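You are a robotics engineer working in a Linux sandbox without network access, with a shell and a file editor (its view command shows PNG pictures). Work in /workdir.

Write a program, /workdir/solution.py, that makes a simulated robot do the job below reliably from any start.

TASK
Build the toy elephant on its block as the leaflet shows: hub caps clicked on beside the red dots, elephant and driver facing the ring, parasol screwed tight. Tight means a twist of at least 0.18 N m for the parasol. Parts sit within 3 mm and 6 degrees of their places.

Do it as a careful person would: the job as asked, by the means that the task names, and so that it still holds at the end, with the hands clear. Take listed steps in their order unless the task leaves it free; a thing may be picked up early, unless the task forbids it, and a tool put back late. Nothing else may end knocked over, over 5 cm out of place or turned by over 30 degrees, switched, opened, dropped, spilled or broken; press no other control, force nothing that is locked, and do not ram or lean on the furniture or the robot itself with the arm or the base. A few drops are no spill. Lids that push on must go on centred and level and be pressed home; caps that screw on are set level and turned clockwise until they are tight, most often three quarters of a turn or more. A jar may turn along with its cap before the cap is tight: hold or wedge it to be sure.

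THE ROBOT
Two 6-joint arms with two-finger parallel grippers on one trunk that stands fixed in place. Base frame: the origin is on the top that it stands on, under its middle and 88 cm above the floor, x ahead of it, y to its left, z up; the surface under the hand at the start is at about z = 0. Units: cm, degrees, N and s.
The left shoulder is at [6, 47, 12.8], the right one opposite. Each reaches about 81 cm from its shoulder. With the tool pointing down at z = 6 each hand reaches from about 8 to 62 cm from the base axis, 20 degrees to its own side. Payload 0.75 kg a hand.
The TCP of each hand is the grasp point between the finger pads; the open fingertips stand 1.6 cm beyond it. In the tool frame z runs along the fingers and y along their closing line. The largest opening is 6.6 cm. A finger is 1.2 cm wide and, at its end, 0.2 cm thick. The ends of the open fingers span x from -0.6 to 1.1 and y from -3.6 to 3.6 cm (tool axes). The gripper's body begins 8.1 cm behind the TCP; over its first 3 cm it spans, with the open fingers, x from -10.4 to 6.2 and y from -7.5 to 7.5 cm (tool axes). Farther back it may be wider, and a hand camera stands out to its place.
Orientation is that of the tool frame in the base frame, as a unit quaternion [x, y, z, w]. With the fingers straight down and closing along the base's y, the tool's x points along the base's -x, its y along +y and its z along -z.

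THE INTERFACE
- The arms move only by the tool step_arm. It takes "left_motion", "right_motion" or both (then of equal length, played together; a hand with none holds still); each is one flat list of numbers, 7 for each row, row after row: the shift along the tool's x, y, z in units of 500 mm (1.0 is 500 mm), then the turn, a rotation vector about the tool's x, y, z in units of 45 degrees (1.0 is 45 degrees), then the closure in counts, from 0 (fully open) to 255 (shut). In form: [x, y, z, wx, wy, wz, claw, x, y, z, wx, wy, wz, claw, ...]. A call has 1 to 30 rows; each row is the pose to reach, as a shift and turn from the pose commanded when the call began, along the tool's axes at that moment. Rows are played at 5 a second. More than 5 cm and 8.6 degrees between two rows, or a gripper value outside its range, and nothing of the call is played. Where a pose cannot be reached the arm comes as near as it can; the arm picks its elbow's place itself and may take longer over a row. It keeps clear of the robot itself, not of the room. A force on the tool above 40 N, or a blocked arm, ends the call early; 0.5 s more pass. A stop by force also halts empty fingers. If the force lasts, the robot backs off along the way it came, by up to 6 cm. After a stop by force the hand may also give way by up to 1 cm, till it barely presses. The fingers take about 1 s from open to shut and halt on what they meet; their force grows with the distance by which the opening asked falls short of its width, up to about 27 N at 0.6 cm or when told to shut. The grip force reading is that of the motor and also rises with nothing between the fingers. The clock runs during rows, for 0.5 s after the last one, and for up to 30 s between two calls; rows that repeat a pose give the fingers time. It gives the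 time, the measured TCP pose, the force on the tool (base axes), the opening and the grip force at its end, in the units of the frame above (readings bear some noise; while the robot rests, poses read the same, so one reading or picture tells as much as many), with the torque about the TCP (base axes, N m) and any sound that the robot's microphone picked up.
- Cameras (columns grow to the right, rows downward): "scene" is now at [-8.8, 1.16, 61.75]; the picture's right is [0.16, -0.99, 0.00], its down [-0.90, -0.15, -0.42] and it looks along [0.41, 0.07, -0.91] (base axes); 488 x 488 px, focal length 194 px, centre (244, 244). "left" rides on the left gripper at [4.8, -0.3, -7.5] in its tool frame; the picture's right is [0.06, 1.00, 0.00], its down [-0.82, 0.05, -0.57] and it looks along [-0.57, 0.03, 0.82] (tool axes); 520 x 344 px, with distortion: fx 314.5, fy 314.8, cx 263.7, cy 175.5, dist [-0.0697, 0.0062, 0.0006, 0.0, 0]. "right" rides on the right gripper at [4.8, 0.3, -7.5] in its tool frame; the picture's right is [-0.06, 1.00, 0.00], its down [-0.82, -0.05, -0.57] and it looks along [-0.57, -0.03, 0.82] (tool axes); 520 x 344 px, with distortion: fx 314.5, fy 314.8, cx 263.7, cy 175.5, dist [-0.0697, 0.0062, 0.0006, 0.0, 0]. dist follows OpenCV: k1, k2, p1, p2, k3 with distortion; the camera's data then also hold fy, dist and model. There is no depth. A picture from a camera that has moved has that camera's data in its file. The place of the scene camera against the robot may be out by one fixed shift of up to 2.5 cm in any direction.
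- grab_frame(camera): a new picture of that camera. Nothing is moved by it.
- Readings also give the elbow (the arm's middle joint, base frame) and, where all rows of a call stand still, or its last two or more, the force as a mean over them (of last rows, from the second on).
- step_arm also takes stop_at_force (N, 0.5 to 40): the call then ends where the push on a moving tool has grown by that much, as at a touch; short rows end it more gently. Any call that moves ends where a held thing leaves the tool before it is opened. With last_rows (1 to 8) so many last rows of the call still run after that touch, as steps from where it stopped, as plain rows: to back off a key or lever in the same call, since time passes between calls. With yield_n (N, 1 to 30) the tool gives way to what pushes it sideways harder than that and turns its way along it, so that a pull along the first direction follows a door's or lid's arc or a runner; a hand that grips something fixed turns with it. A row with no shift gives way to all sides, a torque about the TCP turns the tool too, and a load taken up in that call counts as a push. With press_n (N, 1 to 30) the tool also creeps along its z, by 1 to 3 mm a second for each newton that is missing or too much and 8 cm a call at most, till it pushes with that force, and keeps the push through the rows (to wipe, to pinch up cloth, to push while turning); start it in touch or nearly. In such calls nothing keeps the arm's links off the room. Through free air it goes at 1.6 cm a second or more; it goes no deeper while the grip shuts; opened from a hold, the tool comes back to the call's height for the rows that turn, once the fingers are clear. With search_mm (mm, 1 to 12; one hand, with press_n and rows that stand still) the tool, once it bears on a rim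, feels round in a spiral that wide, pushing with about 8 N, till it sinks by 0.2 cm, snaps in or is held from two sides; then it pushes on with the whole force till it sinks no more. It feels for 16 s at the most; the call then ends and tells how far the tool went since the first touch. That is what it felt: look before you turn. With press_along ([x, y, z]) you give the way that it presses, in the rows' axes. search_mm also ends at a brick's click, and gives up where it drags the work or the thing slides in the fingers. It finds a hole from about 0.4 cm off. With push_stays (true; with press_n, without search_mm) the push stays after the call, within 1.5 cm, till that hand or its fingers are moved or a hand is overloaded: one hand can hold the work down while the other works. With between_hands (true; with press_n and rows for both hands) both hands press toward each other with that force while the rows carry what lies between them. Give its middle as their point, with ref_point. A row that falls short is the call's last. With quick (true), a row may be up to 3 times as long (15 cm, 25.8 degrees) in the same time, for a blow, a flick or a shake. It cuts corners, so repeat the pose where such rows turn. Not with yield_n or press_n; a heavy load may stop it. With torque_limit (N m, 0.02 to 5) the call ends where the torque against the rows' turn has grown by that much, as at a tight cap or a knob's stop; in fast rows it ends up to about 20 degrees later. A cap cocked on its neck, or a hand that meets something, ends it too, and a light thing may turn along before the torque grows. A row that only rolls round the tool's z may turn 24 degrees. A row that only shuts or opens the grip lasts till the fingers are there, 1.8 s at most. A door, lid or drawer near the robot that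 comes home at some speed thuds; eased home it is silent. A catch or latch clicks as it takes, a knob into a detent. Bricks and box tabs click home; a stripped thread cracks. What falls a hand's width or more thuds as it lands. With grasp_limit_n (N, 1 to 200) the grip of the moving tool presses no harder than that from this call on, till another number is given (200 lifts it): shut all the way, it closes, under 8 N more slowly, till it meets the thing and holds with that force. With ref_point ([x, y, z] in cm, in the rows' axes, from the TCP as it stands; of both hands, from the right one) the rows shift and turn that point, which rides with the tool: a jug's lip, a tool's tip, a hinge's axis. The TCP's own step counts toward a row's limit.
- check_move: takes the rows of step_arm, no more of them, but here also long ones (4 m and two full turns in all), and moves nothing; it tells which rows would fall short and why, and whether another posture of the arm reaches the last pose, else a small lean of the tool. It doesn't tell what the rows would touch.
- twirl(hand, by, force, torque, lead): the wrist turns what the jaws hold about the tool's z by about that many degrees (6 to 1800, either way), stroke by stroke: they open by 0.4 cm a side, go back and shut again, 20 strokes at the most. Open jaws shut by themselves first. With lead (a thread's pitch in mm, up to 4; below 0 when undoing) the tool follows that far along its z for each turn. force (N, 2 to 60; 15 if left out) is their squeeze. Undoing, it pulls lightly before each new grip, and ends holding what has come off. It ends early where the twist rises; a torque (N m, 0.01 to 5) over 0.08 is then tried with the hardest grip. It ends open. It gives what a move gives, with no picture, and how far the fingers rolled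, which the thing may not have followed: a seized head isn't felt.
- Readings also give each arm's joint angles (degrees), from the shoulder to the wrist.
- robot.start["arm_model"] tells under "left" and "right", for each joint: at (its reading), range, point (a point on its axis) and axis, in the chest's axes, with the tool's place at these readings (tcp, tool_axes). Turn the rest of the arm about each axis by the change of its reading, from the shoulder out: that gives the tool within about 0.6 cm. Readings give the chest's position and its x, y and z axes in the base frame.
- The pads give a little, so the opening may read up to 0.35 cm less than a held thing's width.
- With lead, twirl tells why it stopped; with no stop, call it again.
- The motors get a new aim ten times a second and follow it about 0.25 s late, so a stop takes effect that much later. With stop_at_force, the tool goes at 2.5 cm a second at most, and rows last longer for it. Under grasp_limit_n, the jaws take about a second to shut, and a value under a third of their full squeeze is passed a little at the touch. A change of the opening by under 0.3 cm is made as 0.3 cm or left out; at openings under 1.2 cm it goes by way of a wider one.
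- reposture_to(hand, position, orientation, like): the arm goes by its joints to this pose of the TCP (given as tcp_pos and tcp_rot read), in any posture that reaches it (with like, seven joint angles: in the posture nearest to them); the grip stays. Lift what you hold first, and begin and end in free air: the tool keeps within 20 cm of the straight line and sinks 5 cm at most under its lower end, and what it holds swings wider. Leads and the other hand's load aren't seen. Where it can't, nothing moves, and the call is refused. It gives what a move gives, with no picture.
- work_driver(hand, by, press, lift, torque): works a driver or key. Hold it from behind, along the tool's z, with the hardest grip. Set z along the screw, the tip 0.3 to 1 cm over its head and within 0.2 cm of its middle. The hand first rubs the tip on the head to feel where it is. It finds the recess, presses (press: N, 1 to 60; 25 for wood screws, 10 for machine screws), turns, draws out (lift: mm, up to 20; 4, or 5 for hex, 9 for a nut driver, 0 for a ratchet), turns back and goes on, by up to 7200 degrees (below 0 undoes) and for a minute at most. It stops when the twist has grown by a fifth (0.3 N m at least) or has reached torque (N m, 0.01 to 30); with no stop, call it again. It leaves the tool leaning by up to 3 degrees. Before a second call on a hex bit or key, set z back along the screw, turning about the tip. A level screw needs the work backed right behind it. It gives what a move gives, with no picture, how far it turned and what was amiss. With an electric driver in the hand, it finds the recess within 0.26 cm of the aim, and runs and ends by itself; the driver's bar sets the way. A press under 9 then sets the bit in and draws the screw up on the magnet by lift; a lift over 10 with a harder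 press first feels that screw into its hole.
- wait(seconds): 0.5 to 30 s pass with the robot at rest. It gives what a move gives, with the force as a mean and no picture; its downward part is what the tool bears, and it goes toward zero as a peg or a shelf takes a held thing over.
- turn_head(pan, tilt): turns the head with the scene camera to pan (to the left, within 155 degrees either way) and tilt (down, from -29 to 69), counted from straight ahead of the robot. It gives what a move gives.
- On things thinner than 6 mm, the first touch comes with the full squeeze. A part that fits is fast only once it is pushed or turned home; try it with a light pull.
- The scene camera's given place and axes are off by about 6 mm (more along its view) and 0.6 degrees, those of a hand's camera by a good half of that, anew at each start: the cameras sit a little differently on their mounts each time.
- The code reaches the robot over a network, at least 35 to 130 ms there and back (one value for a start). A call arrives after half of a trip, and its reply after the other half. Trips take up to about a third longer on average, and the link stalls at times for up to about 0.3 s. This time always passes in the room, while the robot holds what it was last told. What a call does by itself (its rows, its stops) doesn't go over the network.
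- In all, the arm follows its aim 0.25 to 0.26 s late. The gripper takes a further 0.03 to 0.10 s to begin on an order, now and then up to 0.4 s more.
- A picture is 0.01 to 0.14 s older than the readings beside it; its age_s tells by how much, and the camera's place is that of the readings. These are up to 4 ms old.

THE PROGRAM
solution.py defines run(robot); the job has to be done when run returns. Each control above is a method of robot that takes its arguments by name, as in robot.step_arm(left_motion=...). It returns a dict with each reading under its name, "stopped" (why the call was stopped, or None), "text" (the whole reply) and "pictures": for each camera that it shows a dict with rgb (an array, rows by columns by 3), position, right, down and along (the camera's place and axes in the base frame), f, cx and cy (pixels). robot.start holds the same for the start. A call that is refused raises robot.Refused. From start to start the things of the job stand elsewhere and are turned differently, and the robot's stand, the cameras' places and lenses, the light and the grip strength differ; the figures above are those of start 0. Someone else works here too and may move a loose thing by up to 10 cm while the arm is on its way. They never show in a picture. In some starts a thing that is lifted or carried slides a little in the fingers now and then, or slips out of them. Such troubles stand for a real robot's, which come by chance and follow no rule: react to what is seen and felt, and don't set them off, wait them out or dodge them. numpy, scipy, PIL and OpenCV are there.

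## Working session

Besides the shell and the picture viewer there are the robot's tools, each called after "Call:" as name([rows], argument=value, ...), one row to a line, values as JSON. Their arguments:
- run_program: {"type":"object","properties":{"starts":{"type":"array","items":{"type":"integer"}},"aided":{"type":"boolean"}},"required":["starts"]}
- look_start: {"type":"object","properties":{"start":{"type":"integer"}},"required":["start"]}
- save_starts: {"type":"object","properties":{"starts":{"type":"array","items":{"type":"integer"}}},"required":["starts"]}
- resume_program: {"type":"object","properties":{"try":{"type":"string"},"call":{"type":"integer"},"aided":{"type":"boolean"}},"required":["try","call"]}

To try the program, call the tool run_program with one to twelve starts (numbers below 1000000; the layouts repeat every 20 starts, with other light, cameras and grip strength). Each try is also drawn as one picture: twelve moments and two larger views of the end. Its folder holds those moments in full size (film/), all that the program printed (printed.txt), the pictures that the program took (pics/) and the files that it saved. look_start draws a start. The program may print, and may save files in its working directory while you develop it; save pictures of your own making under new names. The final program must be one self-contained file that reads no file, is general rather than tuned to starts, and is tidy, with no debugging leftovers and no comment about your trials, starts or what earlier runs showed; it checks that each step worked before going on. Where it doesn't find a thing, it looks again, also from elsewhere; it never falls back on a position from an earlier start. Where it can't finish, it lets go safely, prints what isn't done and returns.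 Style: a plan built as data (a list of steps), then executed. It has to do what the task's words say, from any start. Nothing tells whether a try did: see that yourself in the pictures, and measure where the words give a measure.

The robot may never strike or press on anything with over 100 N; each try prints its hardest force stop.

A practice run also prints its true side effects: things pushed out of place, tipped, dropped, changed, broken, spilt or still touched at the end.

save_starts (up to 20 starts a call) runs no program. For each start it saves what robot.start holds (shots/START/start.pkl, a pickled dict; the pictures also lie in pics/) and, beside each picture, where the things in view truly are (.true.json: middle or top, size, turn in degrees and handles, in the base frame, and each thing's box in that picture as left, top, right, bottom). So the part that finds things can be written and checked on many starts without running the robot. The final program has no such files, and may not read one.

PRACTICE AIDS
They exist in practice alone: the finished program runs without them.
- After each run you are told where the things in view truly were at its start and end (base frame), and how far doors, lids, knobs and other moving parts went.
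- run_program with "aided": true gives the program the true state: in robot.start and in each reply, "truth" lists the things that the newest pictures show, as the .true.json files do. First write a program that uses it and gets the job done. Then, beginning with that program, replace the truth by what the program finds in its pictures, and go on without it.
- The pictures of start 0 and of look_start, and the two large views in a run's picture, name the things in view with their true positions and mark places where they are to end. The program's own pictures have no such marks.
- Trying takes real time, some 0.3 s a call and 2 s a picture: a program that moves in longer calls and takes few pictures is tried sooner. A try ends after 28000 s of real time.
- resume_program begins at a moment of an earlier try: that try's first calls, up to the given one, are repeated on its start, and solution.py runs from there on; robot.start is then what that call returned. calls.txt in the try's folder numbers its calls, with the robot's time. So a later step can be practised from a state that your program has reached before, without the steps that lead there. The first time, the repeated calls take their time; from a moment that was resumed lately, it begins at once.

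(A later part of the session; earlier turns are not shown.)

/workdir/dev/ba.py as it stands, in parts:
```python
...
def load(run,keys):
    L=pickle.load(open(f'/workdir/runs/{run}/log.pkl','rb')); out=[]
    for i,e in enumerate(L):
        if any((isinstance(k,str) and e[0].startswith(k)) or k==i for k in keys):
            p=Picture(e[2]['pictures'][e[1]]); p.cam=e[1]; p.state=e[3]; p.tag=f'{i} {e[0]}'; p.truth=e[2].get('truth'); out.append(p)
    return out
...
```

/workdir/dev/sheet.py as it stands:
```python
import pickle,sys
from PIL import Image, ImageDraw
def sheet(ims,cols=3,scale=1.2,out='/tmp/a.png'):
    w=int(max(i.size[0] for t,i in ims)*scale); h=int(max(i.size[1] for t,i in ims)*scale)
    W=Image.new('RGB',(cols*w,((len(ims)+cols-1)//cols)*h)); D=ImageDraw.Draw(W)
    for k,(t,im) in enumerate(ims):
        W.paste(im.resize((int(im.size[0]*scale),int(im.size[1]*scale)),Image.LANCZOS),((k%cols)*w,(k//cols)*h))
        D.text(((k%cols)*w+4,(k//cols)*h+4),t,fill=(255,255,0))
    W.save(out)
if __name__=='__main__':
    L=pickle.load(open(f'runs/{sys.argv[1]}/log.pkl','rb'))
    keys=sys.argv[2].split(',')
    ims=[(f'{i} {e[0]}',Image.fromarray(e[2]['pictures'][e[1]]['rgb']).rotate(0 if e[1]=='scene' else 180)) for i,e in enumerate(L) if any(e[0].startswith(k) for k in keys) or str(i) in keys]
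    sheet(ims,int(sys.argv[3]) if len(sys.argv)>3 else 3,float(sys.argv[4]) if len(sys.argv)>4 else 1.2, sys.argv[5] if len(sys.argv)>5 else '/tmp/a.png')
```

```bash
cd /workdir; cat src/d_vision.py; cat dev/lib.py; cat dev/base0.py
```

```text
# ---------------------------------------------------------------- pictures

# Warmth, greenness and brightness against the table's: the mean, then the spread.
TINTS = {BRASS: ((0.62, 0.10, 0.45), (0.14, 0.04, 0.55)), WOOD: ((0.79, 0.08, 0.25), (0.09, 0.03, 0.5)),
         RED: ((1.2, -0.4, -0.1), (0.3, 0.14, 0.45)), GREEN: ((0.0, 0.45, -0.2), (0.22, 0.15, 0.45)),
         WHITE: ((0.35, 0.02, 0.8), (0.08, 0.03, 0.35)), BLACK: ((0.29, 0.01, -0.8), (0.08, 0.03, 0.3)),
         TABLE: ((0.02, 0.0, -0.05), (0.09, 0.03, 0.35))}
PASSES_FOR = {BRASS: {WOOD: 0.8, WHITE: 0.5}, WOOD: {BRASS: 0.7}, WHITE: {BRASS: 0.2}}


class Picture:
    """One camera picture with its lens and the camera's pose as the robot reads it."""

    def __init__(self, data):
        self.rgb = np.asarray(data["rgb"])
        self.height, self.width = self.rgb.shape[:2]
        self.focal = np.array([data["f"], data.get("fy", data["f"])])
        self.centre = np.array([data["cx"], data["cy"]])
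        self.dist = np.asarray(data.get("dist", np.zeros(5)), float)
        self.read_pose = frame(data["position"], data["along"], data["right"])
        self.smooth = cv2.GaussianBlur(self.rgb.astype(np.float32), (0, 0), 0.7)
        red, green, blue = cv2.split(cv2.log(self.smooth + 8))
        self.tint = np.stack([red - blue, green - (red + blue) / 2, (red + green + blue) / 3])
        self.table_tint = np.zeros(2)

    def project(self, points):
        """Pixels of points in the camera's frame."""
        xy = points[..., :2] / np.maximum(points[..., 2:], 0.1)
        x, y = xy[..., 0], xy[..., 1]
        r2 = np.minimum(x * x + y * y, 3.0)
        k1, k2, p1, p2, k3 = self.dist
        gain = 1 + r2 * (k1 + r2 * (k2 + r2 * k3))
        bent = np.stack([x * gain + 2 * p1 * x * y + p2 * (r2 + 2 * x * x),
                         y * gain + p1 * (r2 + 2 * y * y) + 2 * p2 * x * y], -1)
        return bent * self.focal + self.centre

    def rays(self, pixels):
        """Directions, in the camera's frame, that these pixels look along."""
        pixels = np.asarray(pixels, float)
        ray = np.concatenate([(pixels - self.centre) / self.focal, np.ones(pixels.shape[:-1] + (1,))], -1)
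        for _ in range(6):
            ray[..., :2] += (pixels - self.project(ray)) / self.focal
        return ray

    def inside(self, pixels, border=3):
        return ((pixels > border) & (pixels < np.array([self.width, self.height]) - 1 - border)).all(-1)

    def measure_table(self):
        """The hue of the table, which is the bluest large area before the robot."""
        pixels = np.mgrid[0:self.width:4, 0:self.height:4].reshape(2, -1).T
        ground = on_level(self.read_pose, self.rays(pixels), 0)
        pixels = pixels[(abs(ground[:, :2] - (30, 0)) < (25, 58)).all(1)]
        hues = self.tint[:2, pixels[:, 1], pixels[:, 0]].T
        return np.median(hues[hues[:, 0] < np.percentile(hues[:, 0], 15) + 0.12], axis=0)

    @cached_property
    def likeness(self):
        """For each colour, how much each pixel looks like it, from 0 to 1."""
        tint = self.tint - np.float32([*self.table_tint, 0])[:, None, None]
        table = (abs(tint[0]) < 0.1) & (abs(tint[1]) < 0.05)
        tint[2] -= np.median(tint[2][table] if table.sum() > 2000 else tint[2])
        odds = np.zeros((8, self.height, self.width), np.float32)
        for colour, (mean, spread) in TINTS.items():
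            off = 1 + sum(((tint[k] - mean[k]) / spread[k]) ** 2 for k in range(3)) / 6
            odds[colour] = 1 / (off * off) ** 2
        odds /= odds.sum(0)
        likeness = odds.copy()
        for colour, others in PASSES_FOR.items():
            likeness[colour] += sum(odds[other] * share for other, share in others.items())
        return likeness


def on_level(camera, rays, height):
    """Where a camera's rays meet a level plane."""
    ways = rays @ camera[:3, :3].T
    return camera[:3, 3] + ways * (height - camera[2, 3]) / np.minimum(ways[..., 2:], -1e-3)


def sample(image, pixels):
    pixels = np.asarray(pixels, np.float32)
    return cv2.remap(image, pixels[..., 0], pixels[..., 1], cv2.INTER_LINEAR, borderMode=cv2.BORDER_REPLICATE)


def covered(points, bodies, slack=0.06):
    """Which points (camera frame) lie behind a face of these (shape, pose) pairs."""
    hidden = np.zeros(len(points), bool)
    flat = points[:, :2] / points[:, 2:]
    for shape, pose in bodies:
        middle = apply(pose, shape.middle)
        beside = norm(np.cross(points, middle), axis=1) / norm(points, axis=1)
        near = np.flatnonzero((beside < shape.radius) & (points[:, 2] > middle[2] - shape.radius) & ~hidden)
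        if not len(near):
            continue
        corners = apply(pose, shape.vertices)[shape.faces[shape.facing(inv(pose)[:3, 3])]]
        corners = corners[corners[..., 2].min(1) > 0.3]
        seen = corners[..., :2] / corners[..., 2:]
        low, high = seen.min(1), seen.max(1)
        u, v = flat[near, :1], flat[near, 1:]
        i, j = np.nonzero((u >= low[:, 0]) & (u <= high[:, 0]) & (v >= low[:, 1]) & (v <= high[:, 1]))
        i = near[i]
        arms = seen[j] - flat[i, None]
        after, last = np.roll(arms, -1, 1), np.roll(arms, -2, 1)
        share = after[..., 0] * last[..., 1] - after[..., 1] * last[..., 0]
        share /= share.sum(1, keepdims=True) - 1e-18
        depth = 1 / np.maximum((share / corners[j, :, 2]).sum(1), 1e-9)
        hidden[i[(share > -1e-6).all(1) & (depth < points[i, 2] - slack)]] = True
    return hidden


def shadow(picture, bodies, margin):
    """The pixels that these (shape, pose) pairs take up."""
    mask = np.zeros((picture.height, picture.width), np.uint8)
    for shape, pose in bodies:
        for solid in shape.solids:
            points = apply(pose, solid.vertices)
            if (points[:, 2] > 0.5).sum() > 2:
                pixels = np.clip(picture.project(points[points[:, 2] > 0.5]), -3000, 3000)
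                cv2.fillConvexPoly(mask, cv2.convexHull(np.round(pixels).astype(np.int32)), 1)
    return cv2.dilate(mask, np.ones((2 * margin + 1,) * 2, np.uint8)) > 0


class Matcher:
    """Slides a shape's coloured silhouette over a picture, in cells of a few pixels."""

    BORDER = 110

    def __init__(self, picture, shape, distance, taken):
        self.picture, self.shape = picture, shape
        self.cell = max(1, round(shape.radius / distance * picture.focal[0] / 24))
        self.colours = [c for c in np.unique(shape.face_colour) if c != HOLE]
        likeness = picture.likeness
        maps = [likeness[c] - likeness[TABLE] * 0.7 - 0.3 * (1 - likeness[BLACK]) * (1 - likeness[c])
                for c in self.colours] + [-likeness[self.colours].max(0)]
        scale = 1 / self.cell
        self.maps = [np.pad(cv2.resize(m * ~taken, None, fx=scale, fy=scale, interpolation=cv2.INTER_AREA), self.BORDER)
                     for m in maps]

    def slide(self, pose, reach):
        """The best match within so many pixels of a pose: its score, its score for each cell, and its pose."""
        points, colours = (part[:7000] for part in self.shape.skin)
        points = apply(pose, points)
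        cells = np.round((self.picture.project(points) + 0.5) / self.cell - 0.5).astype(int)
        steps = min(int(reach / self.cell) + 1, 40)
        low, high = cells.min(0) - 3, cells.max(0) + 4
        (x0, y0), (x1, y1) = low + self.BORDER - steps, high + self.BORDER + steps
        if points[:, 2].min() < 1 or min(x0, y0) < 0 or y1 > self.maps[0].shape[0] or x1 > self.maps[0].shape[1]:
            return -np.inf, -np.inf, pose
        far_first = np.argsort(-points[:, 2])
        labels = np.full((high - low)[::-1], TABLE)
        labels[tuple((cells - low)[far_first].T[::-1])] = colours[far_first]
        body = np.uint8(labels != TABLE)
        around = cv2.dilate(body, np.ones((5, 5), np.uint8)) - cv2.morphologyEx(body, cv2.MORPH_CLOSE, np.ones((2, 2)))
        stamps = [labels == c for c in self.colours] + [around * (labels == TABLE)]
        scores = sum(cv2.matchTemplate(m[y0:y1, x0:x1], np.float32(stamp), cv2.TM_CCORR)
                     for m, stamp in zip(self.maps, stamps))
        _, score, _, best = cv2.minMaxLoc(scores)
        middle = (low + high) / 2 * self.cell
        before, after = self.picture.rays([middle, middle + (np.array(best) - steps) * self.cell])
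        return score, score / body.sum(), turn_onto(before, after) @ pose


Edges = namedtuple("Edges", "ends along points ways weights colours outline")


def edge_pixels(picture, edges, pose):
    """Where the edge points lie in the picture, and the edges' outward normals there."""
    pixels = picture.project(apply(pose, edges.points))
    way = picture.project(apply(pose, edges.points + edges.ways * 1e-3)) - pixels
    return pixels, np.c_[-way[:, 1], way[:, 0]] / np.maximum(norm(way, axis=1, keepdims=True), 1e-12)


def visible_edges(picture, shape, pose, others, spacing=3.0):
    """Points along the outline and the creases of a shape that the picture should show."""
    front = shape.facing(inv(pose)[:3, 3])[shape.edge_faces]
    outline = front[:, 0] != front[:, 1]
    chosen = np.flatnonzero((outline | (shape.sharp & front.all(1))) & (shape.edge_weight > 0))
    ends = np.where(front[chosen, :1], shape.edges[chosen], shape.edges[chosen, ::-1])
    corners = apply(pose, shape.vertices)
    lengths = norm(picture.project(corners[ends[:, 1]]) - picture.project(corners[ends[:, 0]]), axis=1)
    run = np.r_[0, np.cumsum(np.minimum(lengths, 600) * (corners[ends, 2].min(1) > 0.5))]
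    marks = np.arange(spacing / 2, run[-1], max(spacing, run[-1] / 1500))
    k = np.searchsorted(run, marks) - 1
    along = ((marks - run[k]) / (run[k + 1] - run[k]))[:, None]
    ends, chosen = ends[k], chosen[k]
    start, end = shape.vertices[ends.T]
    edges = Edges(ends, along, start + (end - start) * along, end - start,
                  shape.edge_weight[chosen] * np.where(outline[chosen], 1.0, 0.5),
                  shape.face_colour[shape.edge_faces[chosen, 0]], outline[chosen])
    pixels, normals = edge_pixels(picture, edges, pose)
    points = apply(pose, edges.points)
    outward = np.c_[normals * points[:, 2:] / picture.focal, np.zeros(len(points))]
    keep = picture.inside(pixels)
    keep[keep] = ~covered((points + outward * 0.3 * edges.outline[:, None])[keep], [(shape, pose), *others])
    beside = np.vstack([(points + outward * step)[keep] for step in (-2.5, 2.5)])
    keep[keep] = ~covered(beside, others, slack=0.5).reshape(2, -1).any(0)
    return Edges(*(field[keep] for field in edges))


def find_edges(picture, edges, pixels, normals, reach):
    """The picture's edges across each point: their offsets, how well they suit, and which side is brighter."""
    steps = np.arange(-reach - 2.5, reach + 2.6, 0.5)
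    line = pixels[:, None] + normals[:, None] * steps[:, None]
    aside = (normals[:, ::-1] * (1, -1))[:, None]
    colours = sum(sample(picture.smooth, line + aside * k) for k in (-1, 0, 1)) / 3
    own = np.zeros(line.shape[:2])
    for colour in np.unique(edges.colours):
        own[edges.colours == colour] = sample(picture.likeness[colour], line[edges.colours == colour])
    slope = colours[:, 4:-2] - colours[:, 2:-4]
    power = norm(slope, axis=2)
    before, middle, after = power[:, :-2], power[:, 1:-1], power[:, 2:]
    brighter = np.clip(slope[:, 1:-1].sum(2) / np.maximum(middle * 1.73, 1e-3), -1, 1)
    inner, outer = own[:, :-8], own[:, 8:]
    suits = np.where(edges.outline[:, None], (0.1 + 0.9 * inner) * (1 - 0.7 * outer), 0.1 + 0.5 * np.minimum(inner, outer))
    suits = np.where(edges.colours[:, None] == HOLE, np.clip(brighter, 0.03, 0.8), suits)
    strength = suits * middle ** 2 / (middle ** 2 + 10.0 ** 2) * (middle > before) * (middle >= after)
    best = np.argsort(-strength, axis=1)[:, :4]
    before, middle, after, strength, brighter = (np.take_along_axis(v, best, 1)
                                                 for v in (before, middle, after, strength, brighter))
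    offsets = steps[best + 4] + 0.25 * (after - before) / np.maximum(2 * middle - before - after, 1e-3) * (strength > 0)
    return offsets, strength, brighter


import sys,os,pickle,json,glob,time
from scipy import ndimage
_src=''.join(open(f).read() for f in sorted(glob.glob('/workdir/src/*.py')))
open('/tmp/_all.py','w').write(_src)
exec(compile(_src,'/tmp/_all.py','exec'))
np.set_printoptions(precision=2,suppress=True,linewidth=180)
from PIL import Image, ImageDraw
sys.path.insert(0,'/workdir/dev')
from sheet import sheet
def overlay(pic,bodies,scale=3,crop=None,hide=(),flip=True,spacing=3):
    im=Image.fromarray(pic.rgb).resize((pic.width*scale,pic.height*scale),Image.BICUBIC); D=ImageDraw.Draw(im)
    allp=[]
    for sh,T in bodies:
        e=visible_edges(pic,sh,T,[b for b in list(bodies)+list(hide) if b[1] is not T],spacing); px=edge_pixels(pic,e,T)[0]
        for p,o in zip((px+0.5)*scale,e.outline):
            D.ellipse([p[0]-1,p[1]-1,p[0]+.5,p[1]+.5],fill=(255,0,255) if o else (0,255,255))
        allp.append(px)
    if crop:
        P=np.vstack(allp[:1]) if len(allp[0]) else np.array([[260,172]])
        c=(P.min(0)+P.max(0))/2*scale
        im=im.crop((int(c[0]-crop[0]*scale/2),int(c[1]-crop[1]*scale/2),int(c[0]+crop[0]*scale/2),int(c[1]+crop[1]*scale/2)))
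    return im.rotate(180) if flip else im
import numpy as np, pickle, time, os
from scipy.spatial.transform import Rotation as Rot
np.set_printoptions(precision=2,suppress=True,linewidth=160)
def unit(v):
    v=np.asarray(v,float); return v/np.linalg.norm(v)
def frame(z, x):
    z=unit(z); x=np.asarray(x,float); x=unit(x-z*(x@z)); return np.column_stack([x,np.cross(z,x),z])
def rz(d): return Rot.from_euler('z',d,degrees=True).as_matrix()
def ry(d): return Rot.from_euler('y',d,degrees=True).as_matrix()
def rx(d): return Rot.from_euler('x',d,degrees=True).as_matrix()
DOWN=np.diag([-1.,1,-1])
SH={'left':np.array([6,47,12.8]),'right':np.array([6,-47,12.8])}
SG={'left':-1,'right':1}
LIM=np.array([[-77,77],[-104,70],[2,178],[-175,175],[-105,126],[-175,175]],float)
def fk(h,q):
    s=SG[h]
    R=rz(s*q[0])@ry(q[1]); p=SH[h]+R@[5.955,0,30]
    R=R@ry(q[2]); p=p+R@[0,0,30]
    R=R@rz(s*q[3])@ry(q[4])@rz(s*q[5])
    return p+R@[0,0,19.98],R
def ik(h,p,R,flip=False):
    s=SG[h]; w=np.asarray(p)-R[:,2]*19.98-SH[h]
    q1=np.degrees(np.arctan2(w[1],w[0])); r=np.hypot(w[0],w[1]); d=np.hypot(r,w[2])
    a=np.hypot(5.955,30); off=np.degrees(np.arctan2(5.955,30))
    c=(d*d-a*a-900)/(2*a*30)
    if abs(c)>1: return None
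    e=np.degrees(np.arccos(c))
    q2=np.degrees(np.arctan2(r,w[2]))-np.degrees(np.arctan2(30*np.sin(np.radians(e)),a+30*c))-off
    q3=e+off
    W=(rz(q1)@ry(q2+q3)).T@R
    q5=np.degrees(np.arccos(np.clip(W[2,2],-1,1)))
    q4=np.degrees(np.arctan2(W[1,2],W[0,2])); q6=np.degrees(np.arctan2(W[2,1],-W[2,0]))
    if flip: q4,q5,q6=(q4+360)%360-180,-q5,(q6+360)%360-180
    return np.array([s*q1,q2,q3,s*q4,q5,s*q6])
def margin(q):
    return -99 if q is None else float(np.min(np.minimum(q-LIM[:,0],LIM[:,1]-q)))
CAMP={'left':np.array([4.8,-0.3,-7.5]),'right':np.array([4.8,0.3,-7.5])}
CAMA={'left':unit([-0.57,0.03,0.82]),'right':unit([-0.57,-0.03,0.82])}
class Bot:
    def __init__(s,robot):
        s.r=robot; s.last=robot.start; s.log=[]
        s.cmd={h:s.pose(h) for h in('left','right')}
        s.claw={'left':0,'right':0}
    def pose(s,h):
        return np.array(s.last[h+'_tcp_pos'],float),Rot.from_quat(s.last[h+'_tcp_rot']).as_matrix()
    def q(s,h):
        return np.array(s.last[h+'_joint angles'])[[0,1,3,4,5,6]]
    def play(s,h,poses,claw=None,**kw):
        if claw is None: claw=s.claw[h]
        for i in range(0,len(poses),30):
            p0,R0=s.cmd[h]; rows=[]
            for p,R in poses[i:i+30]:
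                rows+=list(R0.T@(p-p0)/50)+list(Rot.from_matrix(R0.T@R).as_rotvec(degrees=True)/45)+[claw]
            s.last=s.r.step_arm(**{h+'_motion':[float(v) for v in rows]},**kw)
            s.cmd[h]=poses[i:i+30][-1]; s.claw[h]=claw
            odd=[k for k in s.last if 'reach' in k]
            if s.last['stopped'] or odd:
                print('STOP',s.last['stopped'],[(k,s.last[k]) for k in odd]); s.cmd[h]=s.pose(h); return False
        return True
    def line(s,a,b,step=3.,turn=7.):
        (p0,R0),(p,R)=a,b
        d=np.asarray(p,float)-p0; w=Rot.from_matrix(R0.T@R).as_rotvec(degrees=True)
        n=int(max(1,np.ceil(np.linalg.norm(d)/step),np.ceil(np.linalg.norm(w)/turn)))
        return [(p0+d*k/n,R0@Rot.from_rotvec(w*k/n,degrees=True).as_matrix()) for k in range(1,n+1)]
    def move(s,h,p,R=None,claw=None,step=3.,turn=7.,hold=0,**kw):
        if R is None: R=s.cmd[h][1]
        P=s.line(s.cmd[h],(p,R),step,turn)
        return s.play(h,P+[P[-1]]*hold,claw,**kw)
    def jmove(s,h,p,R,safe=None):
        a=s.cmd[h]; p=np.asarray(p,float)
        pts=[a]
        if safe:
            pts.append((np.r_[a[0][:2],max(safe,a[0][2])],a[1])); pts.append((np.r_[p[:2],max(safe,p[2])],R))
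        pts.append((p,R)); out=[]
        for u,v in zip(pts,pts[1:]):
            qa,qb=ik(h,*u),ik(h,*v)
            if qa is None or qb is None: out+=s.line(u,v); continue
            for n in range(1,200):
                P=[fk(h,qa+(qb-qa)*k/n) for k in range(n+1)]
                if all(np.linalg.norm(x[0]-y[0])<4 and Rot.from_matrix(x[1].T@y[1]).magnitude()<np.radians(8) for x,y in zip(P,P[1:])): break
            out+=P[1:]
        return s.play(h,out+[out[-1]])
    def show(s,h,tag=''):
        p,R=s.pose(h); pc,Rc=s.cmd[h]
        print(tag,h,'t',s.last['clock'],'pos',p,'err',np.round(p-pc,2),np.round(Rot.from_matrix(R@Rc.T).as_rotvec(degrees=True),1),'F',s.last[h+'_ft_force'],'q',s.q(h))
    def snap(s,cam,tag=''):
        r=s.r.grab_frame(camera=cam)
        s.log.append((tag,cam,r,dict(s.last)))
        return r
    def view(s,h,P,az,tilt,D,tag,safe=17):
        R=rz(az)@ry(-tilt)@DOWN
        p=np.asarray(P,float)-R@CAMA[h]*D-R@CAMP[h]
        q=ik(h,p,R)
        if margin(q)<3: print('skip',tag,az,tilt,q); return
        s.jmove(h,p,R,safe); s.show(h,tag); s.snap(h,f'{tag} {az} {tilt}')
    def dump(s):
        pickle.dump(s.log,open('log.pkl','wb'))
```

```bash
cd /workdir; cat dev/fit1.py dev/gba.py dev/tune.py dev/sheet.py; cat /tmp/t.py; cat solution.py | tail -40; cat shots/1/pics/000_scene.true.json | head -80
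```

```text
from tune import *
from scipy.optimize import least_squares
names='cart stand wheel axle cap rest rack holder elephant saddle seat driver parasol'.split()
F={n:tunable(n) for n in names}
pics=load('004_start1',['']); [prep(p,'1') for p in pics]
for p in pics: p.table_tint=pics[0 if p.cam=='right' else 34].measure_table()
W={}
def thing(key,shape,T,st=(.1,.1,.02),sr=(.01,.01,1)): par.addpose(key,st,sr); W[key]=(shape,T)
thing('cart','cart',shift(22.65,3,5.65)); thing('stand','stand',shift(22.65,3,5.65))
thing('rest','rest',shift(26.6,16.8,0)@rz(-59)); thing('rack','rack',shift(13.9,-18.4,0)@rz(78)); thing('holder','holder',shift(32,-18.6,0)@rz(-104))
rod=dict(st=(.05,.1,.2),sr=(1,1,.001))
for k,c in enumerate(([23.8,14.8,3],[29.6,18.4,3])):
    d=apply(rz(-59),X); thing(f'axle{k}','axle',frame(c-4.2*d,d,Z),**rod)
for k,c in enumerate(([11,-14.7,3],[17.7,-16.1,3])): thing(f'wheel{k}','wheel',frame(c,apply(rz(78),X),Z),**rod)
for k,c in enumerate(([9.8,-20.8,3],[16.4,-22.2,3])):
    d=apply(rz(79),X); thing(f'cap{k}','cap',frame(c+.8*d,-d,Z),**rod)
thing('elephant','elephant',shift(36.1,36,0.5)@rz(193)@shift(2.1,0,0),(.3,.1,.001)); thing('saddle','saddle',shift(21.3,33.7,3.2)@rz(-83),(.1,.1,.1))
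thing('seat','seat',shift(12.2,30.2,0),sr=.001); thing('driver','driver',shift(22.7,-8.4,0)@rz(-17)@shift(.4,0,0),(.2,.1,.001),(.01,.01,.3)); thing('parasol','parasol',shift(32,-18.6,.6),(.1,.1,.001),(1,1,.001))
def world(k,r): return W[k][1]@r.pose(k)
def mkviews(pics,keys,maxd=32,fingers=False):
    V=[]; SH={n:Shape(*F[n](par)) for n in names}
    for p in pics:
        C=inv(p.campose(par)); near=[k for k in W if (lambda c:c[2]>2 and norm(c)<maxd and p.inside(p.project(c),-60))((C@world(k,par))[:3,3])]
        for k in near:
            if k in keys or W[k][0] in keys:
                hide=lambda r,p=p,k=k,near=near:[(p.fingers,inv(p.mount(r)))]+[(SH[W[o][0]],inv(p.campose(r))@world(o,r)) for o in near if o!=k]
                V.append((p,F[W[k][0]],lambda r,p=p,k=k:inv(p.campose(r))@world(k,r),hide)); p.near=near
        if fingers: V.append((p,lambda r,p=p:p.fingers.solids,lambda r,p=p:inv(p.mount(r)),[]))
    return V
def view_all(idx,scale=1,cols=3,crop=None,first=None,out='/tmp/a.png'):
    SH={n:Shape(*F[n](par)) for n in names}; ims=[]
    for i in idx:
        p=pics[i]; C=inv(p.campose(par)); ks=sorted(W,key=lambda k:k!=first)
        ims.append((p.tag,overlay(p,[(SH[W[k][0]],C@world(k,par)) for k in ks if norm((C@world(k,par))[:3,3])<35],scale,crop,hide=[(p.fingers,inv(p.mount(par)))])))
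    sheet(ims,cols,1,out)
def save(): pickle.dump({k:v for k,v in par.items() if ':' in k and k[0]!='j'},open('/workdir/dev/fit1.pkl','wb'))
def restore(): par.update(pickle.load(open('/workdir/dev/fit1.pkl','rb')))
posesonly=lambda k:':' not in k
"""general offline bundle adjustment: every view is a function of named parameters"""
from ba import *
class Par(dict):
    used=None
    def __getitem__(s,k):
        if s.used is not None: s.used.add(k)
        return dict.__getitem__(s,k)
    def __getattr__(s,k):
        if k.startswith('__'): raise AttributeError(k)
        return s[k]
    def add(s,sig,**kw):
        for k,v in kw.items(): s[k]=float(v); s.sig[k]=sig; s.mean[k]=float(v)
    def addpose(s,name,st,sr):
        st=np.broadcast_to(st,3); sr=np.broadcast_to(sr,3)
        for i in range(6): s.add(np.r_[st,sr][i],**{f'{name}:{i}':0})
    def pose(s,name): return nudge(np.array([s[f'{name}:{i}'] for i in range(6)]))
    def __init__(s): s.sig={}; s.mean={}
SCHED=((8,3),(6,2),(4,1.5),(3,1),(3,.8),(2,.6))
def gba(par,views,sched=SCHED,fixed=lambda k:False,verbose=True,spacing=2.5):
    """views: (picture, solids(par), pose(par), occluders) ; pose is the shape's in the camera"""
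    names=[k for k in par if par.sig[k]>0 and not fixed(k)]; ix={k:i for i,k in enumerate(names)}; n=len(names)
    bloom=getattr(gba,'bloom',0)
    for reach,s in sched:
        obs=[]; cache={}
        for pic,solids,pose,hide in views:
            if solids not in cache:
                par.used=set(); sh=Shape(*solids(par)); deps=[k for k in par.used if k in ix]; par.used=None; dV=[]
                for k in deps:
                    par[k]+=1e-3; dV.append((np.vstack([x.vertices for x in solids(par)])-sh.vertices)/1e-3); par[k]-=1e-3
                cache[solids]=sh,deps,np.array(dV).reshape(len(deps),len(sh.vertices),3)
            sh,deps,dV=cache[solids]
            par.used=set(); T=pose(par); pd=[k for k in par.used if k in ix]; par.used=None
            e=visible_edges(pic,sh,T,list(hide(par) if callable(hide) else hide),spacing)
            if len(e.points)<3: obs.append(None); continue
            px,nr=edge_pixels(pic,e,T); off,st,br=find_edges(pic,e,px,nr,reach); pc=apply(T,e.points)
            G=np.stack([((pic.project(pc+np.eye(3)[k]*1e-3)-px)*nr).sum(1)/1e-3 for k in range(3)],1)
            dP=(dV[:,e.ends[:,0]]*(1-e.along)+dV[:,e.ends[:,1]]*e.along)@T[:3,:3].T
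            cols=dict(zip(deps,np.einsum('knc,nc->kn',dP,G)))
            for k in pd:
                par[k]+=1e-3; cols[k]=cols.get(k,0)+((apply(pose(par),e.points)-pc)*G).sum(1)/1e-3; par[k]-=1e-3
            obs.append((off,st,br,e.weights,np.array(list(cols.values())).reshape(len(cols),len(off)).T,np.array([ix[k] for k in cols],int)))
        x=np.zeros(n+1); x[-1]=bloom
        pw=np.r_[[1/par.sig[k]**2 for k in names],1/.3**2]; d0=np.r_[[par[k]-par.mean[k] for k in names],0]
        for it in range(5):
            H=np.diag(pw); g=-pw*(d0+x); stats=[]
            for o in obs:
                if o is None: stats.append((0,0)); continue
                off,st,br,w,J,idx=o
                r=off+br*x[-1]-(J@x[idx])[:,None]; idx=np.r_[idx,n]
                a=st*np.exp(-r*r/(2*s*s)); tot=a.sum(1); a/=(tot+1e-12)[:,None]
                W=w*tot/(tot+0.2); rr=(a*r).sum(1); JJ=np.c_[J,-(a*br).sum(1)]
                H[np.ix_(idx,idx)]+=JJ.T@(JJ*W[:,None])/(s*s*3); g[idx]+=JJ.T@(W*rr)/(s*s*3)
                stats.append((W.sum()/w.sum(),np.sqrt((W*rr*rr).sum()/(W.sum()+1e-9))))
            x+=np.linalg.solve(H,g)
        for k in names: par[k]+=x[ix[k]]
        bloom=x[-1]
    sd=np.sqrt(np.diag(inv(H)))
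    if verbose:
        print(', '.join(f'{k}={par[k]:.3f}'+(f'({sd[ix[k]]:.2f})' if sd[ix[k]]>.015 else '') for k in names if ':' not in k),'| bloom %.2f'%bloom)
        print('inl',np.array(stats)[:,0]); print('rms',np.array(stats)[:,1])
    return np.array(stats)
def show(par,views,idx,scale=2,crop=None,cols=3,out='/tmp/a.png',gamma=1):
    ims=[]
    for i in idx:
        pic,solids,pose,hide=views[i]; keep=pic.rgb; pic.rgb=(255*(keep/255.)**gamma).astype(np.uint8)
        ims.append((getattr(pic,'tag',''),overlay(pic,[(Shape(*solids(par)),pose(par))],scale,crop,hide=hide(par) if callable(hide) else hide,spacing=4))); pic.rgb=keep
    sheet(ims,cols,1,out)
def toolpose(st,h):
    T=np.eye(4); T[:3,:3]=Rotation.from_quat(st[h+'_tcp_rot']).as_matrix(); T[:3,3]=st[h+'_tcp_pos']; return T
"""fit the float literals of the shape functions in src/c_models.py to calibrated pictures"""
from gba import *
import re,ast
SRC='/workdir/src/c_models.py'
LIT=re.compile(r'(?<![\w.])(?<!weight=)\d+\.\d+')
par=Par(); CODE={}
def tunable(name,sig=0.2):
    text=open(SRC).read(); m=re.search(r'def %s_solids\(\):\n.*?\n\n\n'%name,text,re.S); body=m.group(0); CODE[name]=body
    def sub(k):
        v=float(k.group(0)); key=f'{name}_{v}'
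        if key not in par: par.add(sig*(20 if v>20 else 1),**{key:v})
        return f'p["{key}"]'
    d={}; exec(LIT.sub(sub,body).replace('():','(p):',1),globals(),d); return d[name+'_solids']
def writeback(names):
    text=open(SRC).read()
    for name in names:
        used={}
        def sub(k):
            key=f'{name}_{float(k.group(0))}'
            if key not in used:
                v=round(abs(par[key]),2)
                while v in used.values(): v=round(v+0.001,3)
                used[key]=v
                if par[key]<0: print('negative',key,par[key])
            return repr(float(used[key]))
        text=text.replace(CODE[name],LIT.sub(sub,CODE[name]))
    open(SRC,'w').write(text)
def report(name): print(name,' '.join(f'{k.split("_")[1]}>{par[k]:.2f}' for k in par if k.startswith(name+'_')))
NOM={h:nudge(np.array([4.77,0.29*s,-7.46,0,0,0])) for h,s in(('left',-1),('right',1))}
def prep(p,key):
    """key names the start; gives the picture a function for its true pose"""
    h=p.cam; k=key+h
    if k+'m:0' not in par:
        par.addpose(k+'m',[.2,.2,.35],.22); par.addpose(k+'o',1.0,2.5); prep.nom[k]=inv(toolpose(p.state,h))@p.read_pose
    M=prep.nom[k]; p.q=joints_for(h,p.read_pose@inv(M)); j=f'j{id(p)}'; par.addpose(j,.02,.07)
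    p.mount=lambda r:M@r.pose(k+'m')
    p.campose=lambda r:tool_pose(h,p.q+[r[f'{k}o:{i}'] for i in range(6)])@r.pose(j)@p.mount(r)
    p.fingers=Shape(*finger_solids(p.state[h+'_opening'])); p.key=k
prep.nom={}
import pickle,sys
from PIL import Image, ImageDraw
def sheet(ims,cols=3,scale=1.2,out='/tmp/a.png'):
    w=int(max(i.size[0] for t,i in ims)*scale); h=int(max(i.size[1] for t,i in ims)*scale)
    W=Image.new('RGB',(cols*w,((len(ims)+cols-1)//cols)*h)); D=ImageDraw.Draw(W)
    for k,(t,im) in enumerate(ims):
        W.paste(im.resize((int(im.size[0]*scale),int(im.size[1]*scale)),Image.LANCZOS),((k%cols)*w,(k//cols)*h))
        D.text(((k%cols)*w+4,(k//cols)*h+4),t,fill=(255,255,0))
    W.save(out)
if __name__=='__main__':
    L=pickle.load(open(f'runs/{sys.argv[1]}/log.pkl','rb'))
    keys=sys.argv[2].split(',')
    ims=[(f'{i} {e[0]}',Image.fromarray(e[2]['pictures'][e[1]]['rgb']).rotate(0 if e[1]=='scene' else 180)) for i,e in enumerate(L) if any(e[0].startswith(k) for k in keys) or str(i) in keys]
    sheet(ims,int(sys.argv[3]) if len(sys.argv)>3 else 3,float(sys.argv[4]) if len(sys.argv)>4 else 1.2, sys.argv[5] if len(sys.argv)>5 else '/tmp/a.png')
import sys; sys.path.insert(0,'dev')
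from fit1 import *
restore()
par.mean['elephant:0']=0.7; par.sig['parasol:2']=.2
FV=mkviews(pics[:2]+pics[28:30],[],fingers=True)
V=mkviews([p for i,p in enumerate(pics)],names,maxd=28)+FV
gba(par,V,((6,2),(4,1.5)),fixed=posesonly,spacing=5,verbose=False)
for k in par:
    if ':' not in k and par.sig[k]<1: par.sig[k]=.08
st=gba(par,V,((5,1.5),(4,1.2),(3,1),(3,.8),(2,.6),(2,.6)),spacing=3,verbose=False); save()
print([round(float(par[k]),2) for k in par if k[:-2] in('1lefto','1righto','1leftm','1rightm')])
for n in names: report(n)
for k in W: print(k,twist_of(par.pose(k)),end='; ')
J=np.array([[par[f'j{id(p)}:{i}'] for i in range(6)] for p in pics]); print('\njitter',J.std(0))
ims=[]
SH={n:Shape(*F[n](par)) for n in names}
for i,k in[(9,'driver'),(11,'driver'),(13,'driver'),(15,'driver'),(19,'cap1'),(21,'cap0'),(19,'wheel1'),(25,'parasol'),(49,'seat'),(44,'saddle'),(40,'saddle'),(31,'axle0')]:
    p=pics[i]; C=inv(p.campose(par)); ims.append((p.tag,overlay(p,[(SH[W[k][0]],C@world(k,par))],3,(130,150),spacing=2)))
sheet(ims,4,1)
pickle.dump({k:v for k,v in par.items() if ':' not in k},open('/tmp/shape.pkl','wb'))
        if margin(q)<3: print('skip',tag,az,tilt,q); return
        s.jmove(h,p,R,safe); s.show(h,tag); s.snap(h,f'{tag} {az} {tilt}')
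    def dump(s):
        pickle.dump(s.log,open('log.pkl','wb'))

def run(robot):
    b=Bot(robot)
    rec=[]
    # own pictures at several openings over the bare table
    b.jmove('right',[30,-42,20],DOWN); b.jmove('left',[34,40,26],DOWN)
    for claw in (0,60,120,180,255):
        for h in('left','right'):
            b.play(h,[b.cmd[h]]*3,claw); b.snap(h,f'own {claw}')
    b.play('left',[b.cmd['left']]*3,0); b.play('right',[b.cmd['right']]*3,0)
    # the right gripper seen by the left camera
    c=b.last  # noqa
    T=np.array([25,-6,24.])
    b.jmove('right',T,DOWN,safe=24)
    for D,dz,tilt,yaws in((36,8,55,(0,45,90,135,180,0)),(19.5,1,50,(0,-45,-90))):
        b.view('left',T+[0,0,dz],-90,tilt,D,'pre',safe=None)
        for yaw in yaws:
            for claw in((0,255) if D<20 else (0,)):
                b.jmove('right',T,rz(yaw)@DOWN); b.play('right',[b.cmd['right']]*2,claw); b.snap('left',f'grip {D} {yaw} {claw}')
    b.jmove('left',[30,35,26],DOWN)
    b.play('right',[b.cmd['right']]*2,0)
    b.dump()
    rng=np.random.default_rng(1)
    for p,R in(([28,-10,14],rz(90)@ry(-20)@DOWN),([33,-2,20],rz(90)@ry(-15)@DOWN)):
        b.jmove('right',p,R)
        q0=ik('right',np.array(p,float),R); q=q0.copy()
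        for k in range(70):
            if k%7 in(5,6):
                b.last=robot.wait(seconds=1.0 if k%7==5 else 3.0)
            else:
                size=rng.choice([0.1,0.3,1.0])
                q=q+0.3*size*(q0-q)+rng.normal(size=6)*size*np.array([.5,.9,.6,1.3,.8,.8])
                P=b.line(b.cmd['right'],fk('right',q),3,5)
                b.play('right',P+[P[-1]]*int(rng.integers(0,2)))
            rec.append((b.last['clock'],q.copy(),ik('right',*b.pose('right')),b.q('right'),b.last['right_ft_force'],b.last['right_torque']))
    pickle.dump(rec,open('rec.pkl','wb'))
{"time_s": 0.0, "things": [{"name": "wheeled axle", "centre": [23.8, 14.8, 3.0], "size": [4.8, 4.8, 9.4], "yaw": 121.0, "tilt": 90, "foot_top_z": [0.6, 5.4], "box": [191, 236, 222, 255]}, {"name": "spoked wheel", "centre": [11.0, -14.7, 3.0], "size": [4.8, 4.8, 1.0], "yaw": -12.0, "tilt": 90, "foot_top_z": [0.5, 5.5], "box": [303, 287, 311, 305]}, {"name": "wheeled axle", "centre": [29.6, 18.4, 3.0], "size": [4.8, 4.8, 9.4], "yaw": 121.0, "tilt": 90, "foot_top_z": [0.6, 5.4], "box": [184, 220, 215, 237]}, {"name": "spoked wheel", "centre": [17.7, -16.1, 3.0], "size": [4.8, 4.8, 1.0], "yaw": -12.0, "tilt": 90, "foot_top_z": [0.5, 5.5], "box": [308, 265, 316, 282]}, {"name": "brass elephant", "centre": [36.1, 36.0, 5.0], "size": [5.6, 14.9, 9.9], "yaw": 103.0, "tilt": 0, "foot_top_z": [0.0, 9.9], "box": [139, 182, 162, 221]}, {"name": "red saddle", "centre": [21.3, 33.7, 1.7], "size": [5.6, 4.0, 3.4], "yaw": -173.0, "tilt": 0, "foot_top_z": [0.0, 3.5], "box": [137, 236, 157, 255]}, {"name": "round seat", "centre": [12.2, 30.2, 1.0], "size": [4.1, 4.1, 2.0], "yaw": 162.0, "tilt": 0, "foot_top_z": [0.0, 2.0], "box": [139, 266, 156, 281]}, {"name": "elephant driver", "centre": [22.7, -8.4, 2.0], "size":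 [2.0, 2.4, 4.0], "yaw": -107.0, "tilt": 0, "foot_top_z": [0.0, 3.9], "box": [280, 250, 288, 262]}, {"name": "red hub cap", "centre": [9.8, -20.8, 3.0], "size": [1.6, 1.6, 1.6], "yaw": -11.0, "tilt": 90, "foot_top_z": [2.1, 3.9], "box": [327, 300, 334, 307]}, {"name": "red hub cap", "centre": [16.4, -22.2, 3.0], "size": [1.6, 1.6, 1.6], "yaw": -11.0, "tilt": 90, "foot_top_z": [2.1, 3.9], "box": [331, 277, 338, 283]}, {"name": "parasol", "centre": [32.0, -18.6, 4.4], "size": [4.7, 4.7, 7.5], "yaw": -104.0, "tilt": 0, "foot_top_z": [0.6, 8.1], "box": [313, 219, 331, 235]}, {"name": "axle rest", "centre": [26.6, 16.8, 1.6], "size": [12.0, 13.0, 3.2], "yaw": -59.0, "tilt": 0, "foot_top_z": [0.0, 3.2], "box": [181, 216, 230, 262]}, {"name": "parasol block", "centre": [32.0, -18.6, 1.0], "size": [6.0, 6.0, 2.0], "yaw": -104.0, "tilt": 0, "foot_top_z": [0.0, 2.0], "box": [305, 223, 329, 246]}]}
```

View /workdir/start0/pics/000_scene.png

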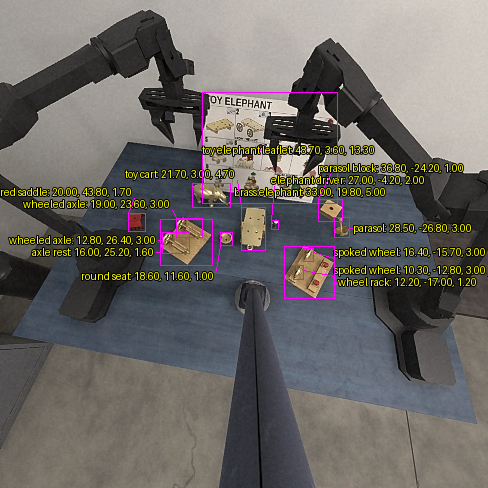

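```bash
cd /workdir; python3 dev/sheet.py 004_start1 0,3,6,9,17,20,24,29,35,39,44,49 3 1.1 /tmp/a.png; ls runs/003_start1 runs/003_start1/pics runs/002_start1/*| head -40; cat dev/ba.py | head -30
```

```text
runs/002_start1/pics:
000_left.json
000_left.png
000_right.json
000_right.png
000_scene.json
000_scene.png

runs/003_start1:
calls.txt
film
film.png
log.pkl
pics
printed.txt
solution.py

runs/003_start1/pics:
000_left.json
000_left.png
000_right.json
000_right.png
000_scene.json
000_scene.png
002_right.json
002_right.png
004_right.json
004_right.png
007_right.json
007_right.png
009_right.json
009_right.png
011_right.json
011_right.png
"""offline bundle adjustment of shape parameters and camera poses"""
from lib import *
def finger_mask(pic):
    m=np.zeros((344,520),np.uint8)
    return m
def coarse(pic,shape,T,hide=(),reach=45,mask=None):
    """slide the edges over the picture; returns pose turned about the camera"""
    e=visible_edges(pic,shape,T,[(shape,T)]+list(hide),4)
    g=cv2.GaussianBlur(pic.smooth,(0,0),1.2)
    gx,gy=cv2.Sobel(g,-1,1,0)/8,cv2.Sobel(g,-1,0,1)/8
    xx,yy,xy=(gx*gx).sum(2),(gy*gy).sum(2),(gx*gy).sum(2)
    n=xx+yy+16
    c2,s2=(xx-yy)/n,2*xy/n
    if mask is not None: c2=c2*~mask; s2=s2*~mask
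    P=np.pad(np.dstack([c2,s2]),((reach,reach),(reach,reach),(0,0)))
    sc=np.zeros((2*reach+1,2*reach+1))
    for (u,v),nn,w in zip(np.round(e.pixels).astype(int),e.normals,e.weights):
        sc+=w*(P[v:v+2*reach+1,u:u+2*reach+1]@[nn[0]**2-nn[1]**2,2*nn[0]*nn[1]])
    j,i=np.unravel_index(sc.argmax(),sc.shape)
    c=e.pixels.mean(0)
    a,b=pic.rays([c,c+[i-reach,j-reach]])
    return turn_onto(a,b)@T, sc.max()/e.weights.sum()
def bundle(pics,Ts,build,par,free,sched=((8,3),(6,2),(4,1.5),(3,1),(3,.8),(2,.6)),hide=None,masks=None,sig=(1,5),psig=0.3,T0=None,verbose=True):
    """Ts: object pose in each camera; build(par)->list of solids"""
    par=dict(par); par0=dict(par); Ts=[t.copy() for t in Ts]; T0=T0 or [t.copy() for t in Ts]; n=len(pics); m=len(free); bloom=0
    for reach,s in sched:
        sh=Shape(*build(par)); dV=[]
        for k in free:
            p=dict(par); p[k]+=1e-3; dV.append((np.vstack([x.vertices for x in build(p)])-sh.vertices)/1e-3)
        dV=np.array(dV).reshape(m,len(sh.vertices),3); obs=[]
```

View /tmp/a.png

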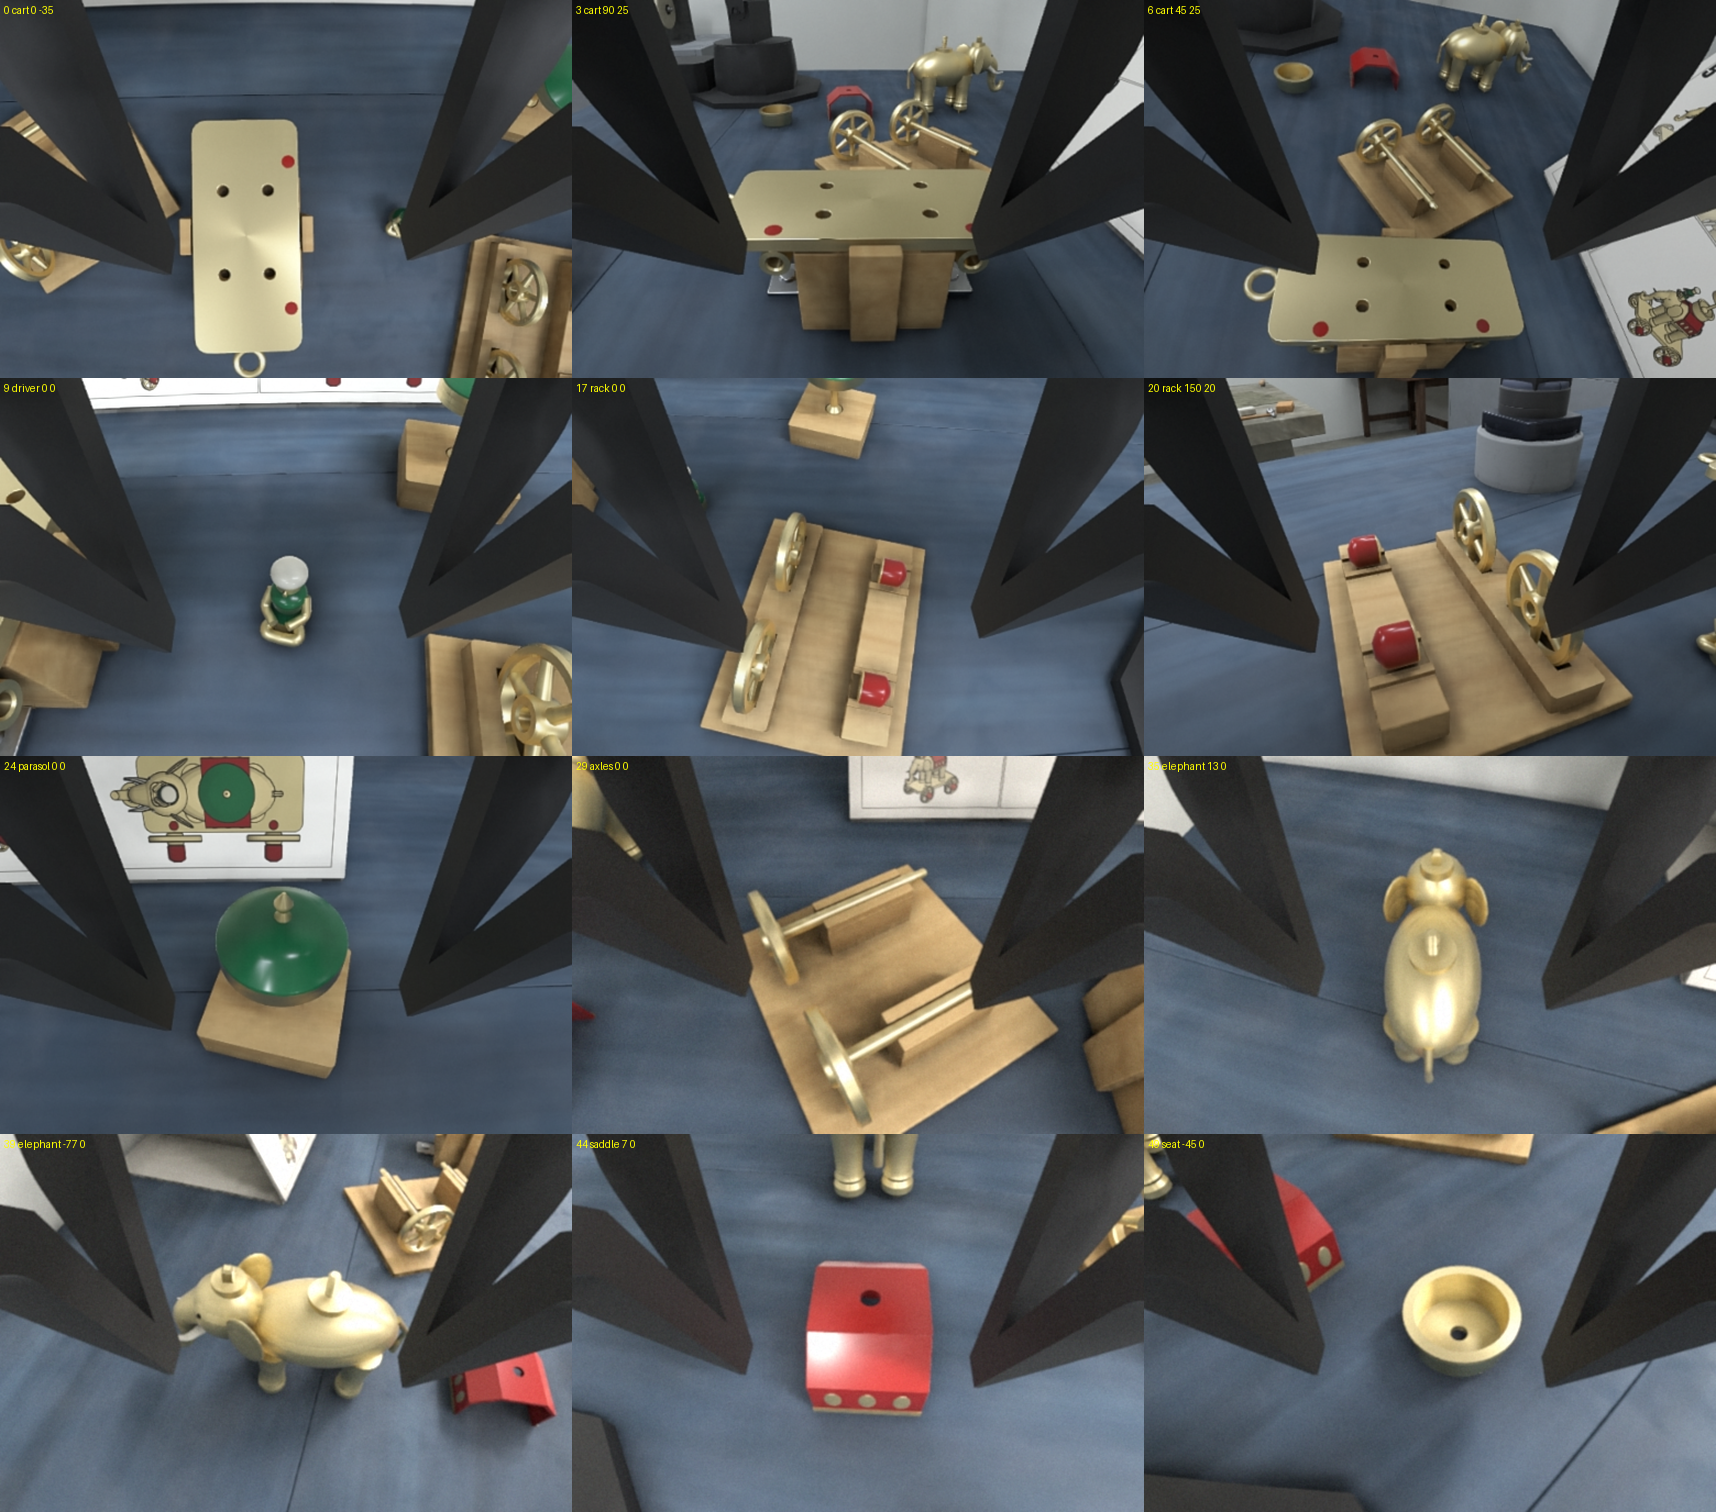

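```bash
cd /workdir; python3 - <<'E'
import pickle
L=pickle.load(open('runs/003_start1/log.pkl','rb'))
for i,e in enumerate(L): print(i,e[0],e[1] if isinstance(e[1],str) else '')
E
ls runs/003_start1/pics/*.png; python3 - <<'E'
from PIL import Image
import glob
fs=sorted(glob.glob('/workdir/runs/003_start1/pics/*_right.png'))[1:]
import sys; sys.path.insert(0,'/workdir/dev')
from sheet import sheet
sheet([(f[-14:],Image.open(f).rotate(180)) for f in fs][:9],3,1.2)
E
```

```text
0  right
1 leaflet right
2 leaflet right
3 leaflet right
4 leaflet right
runs/003_start1/pics/000_left.png
runs/003_start1/pics/000_right.png
runs/003_start1/pics/000_scene.png
runs/003_start1/pics/002_right.png
runs/003_start1/pics/004_right.png
runs/003_start1/pics/007_right.png
runs/003_start1/pics/009_right.png
runs/003_start1/pics/011_right.png
```

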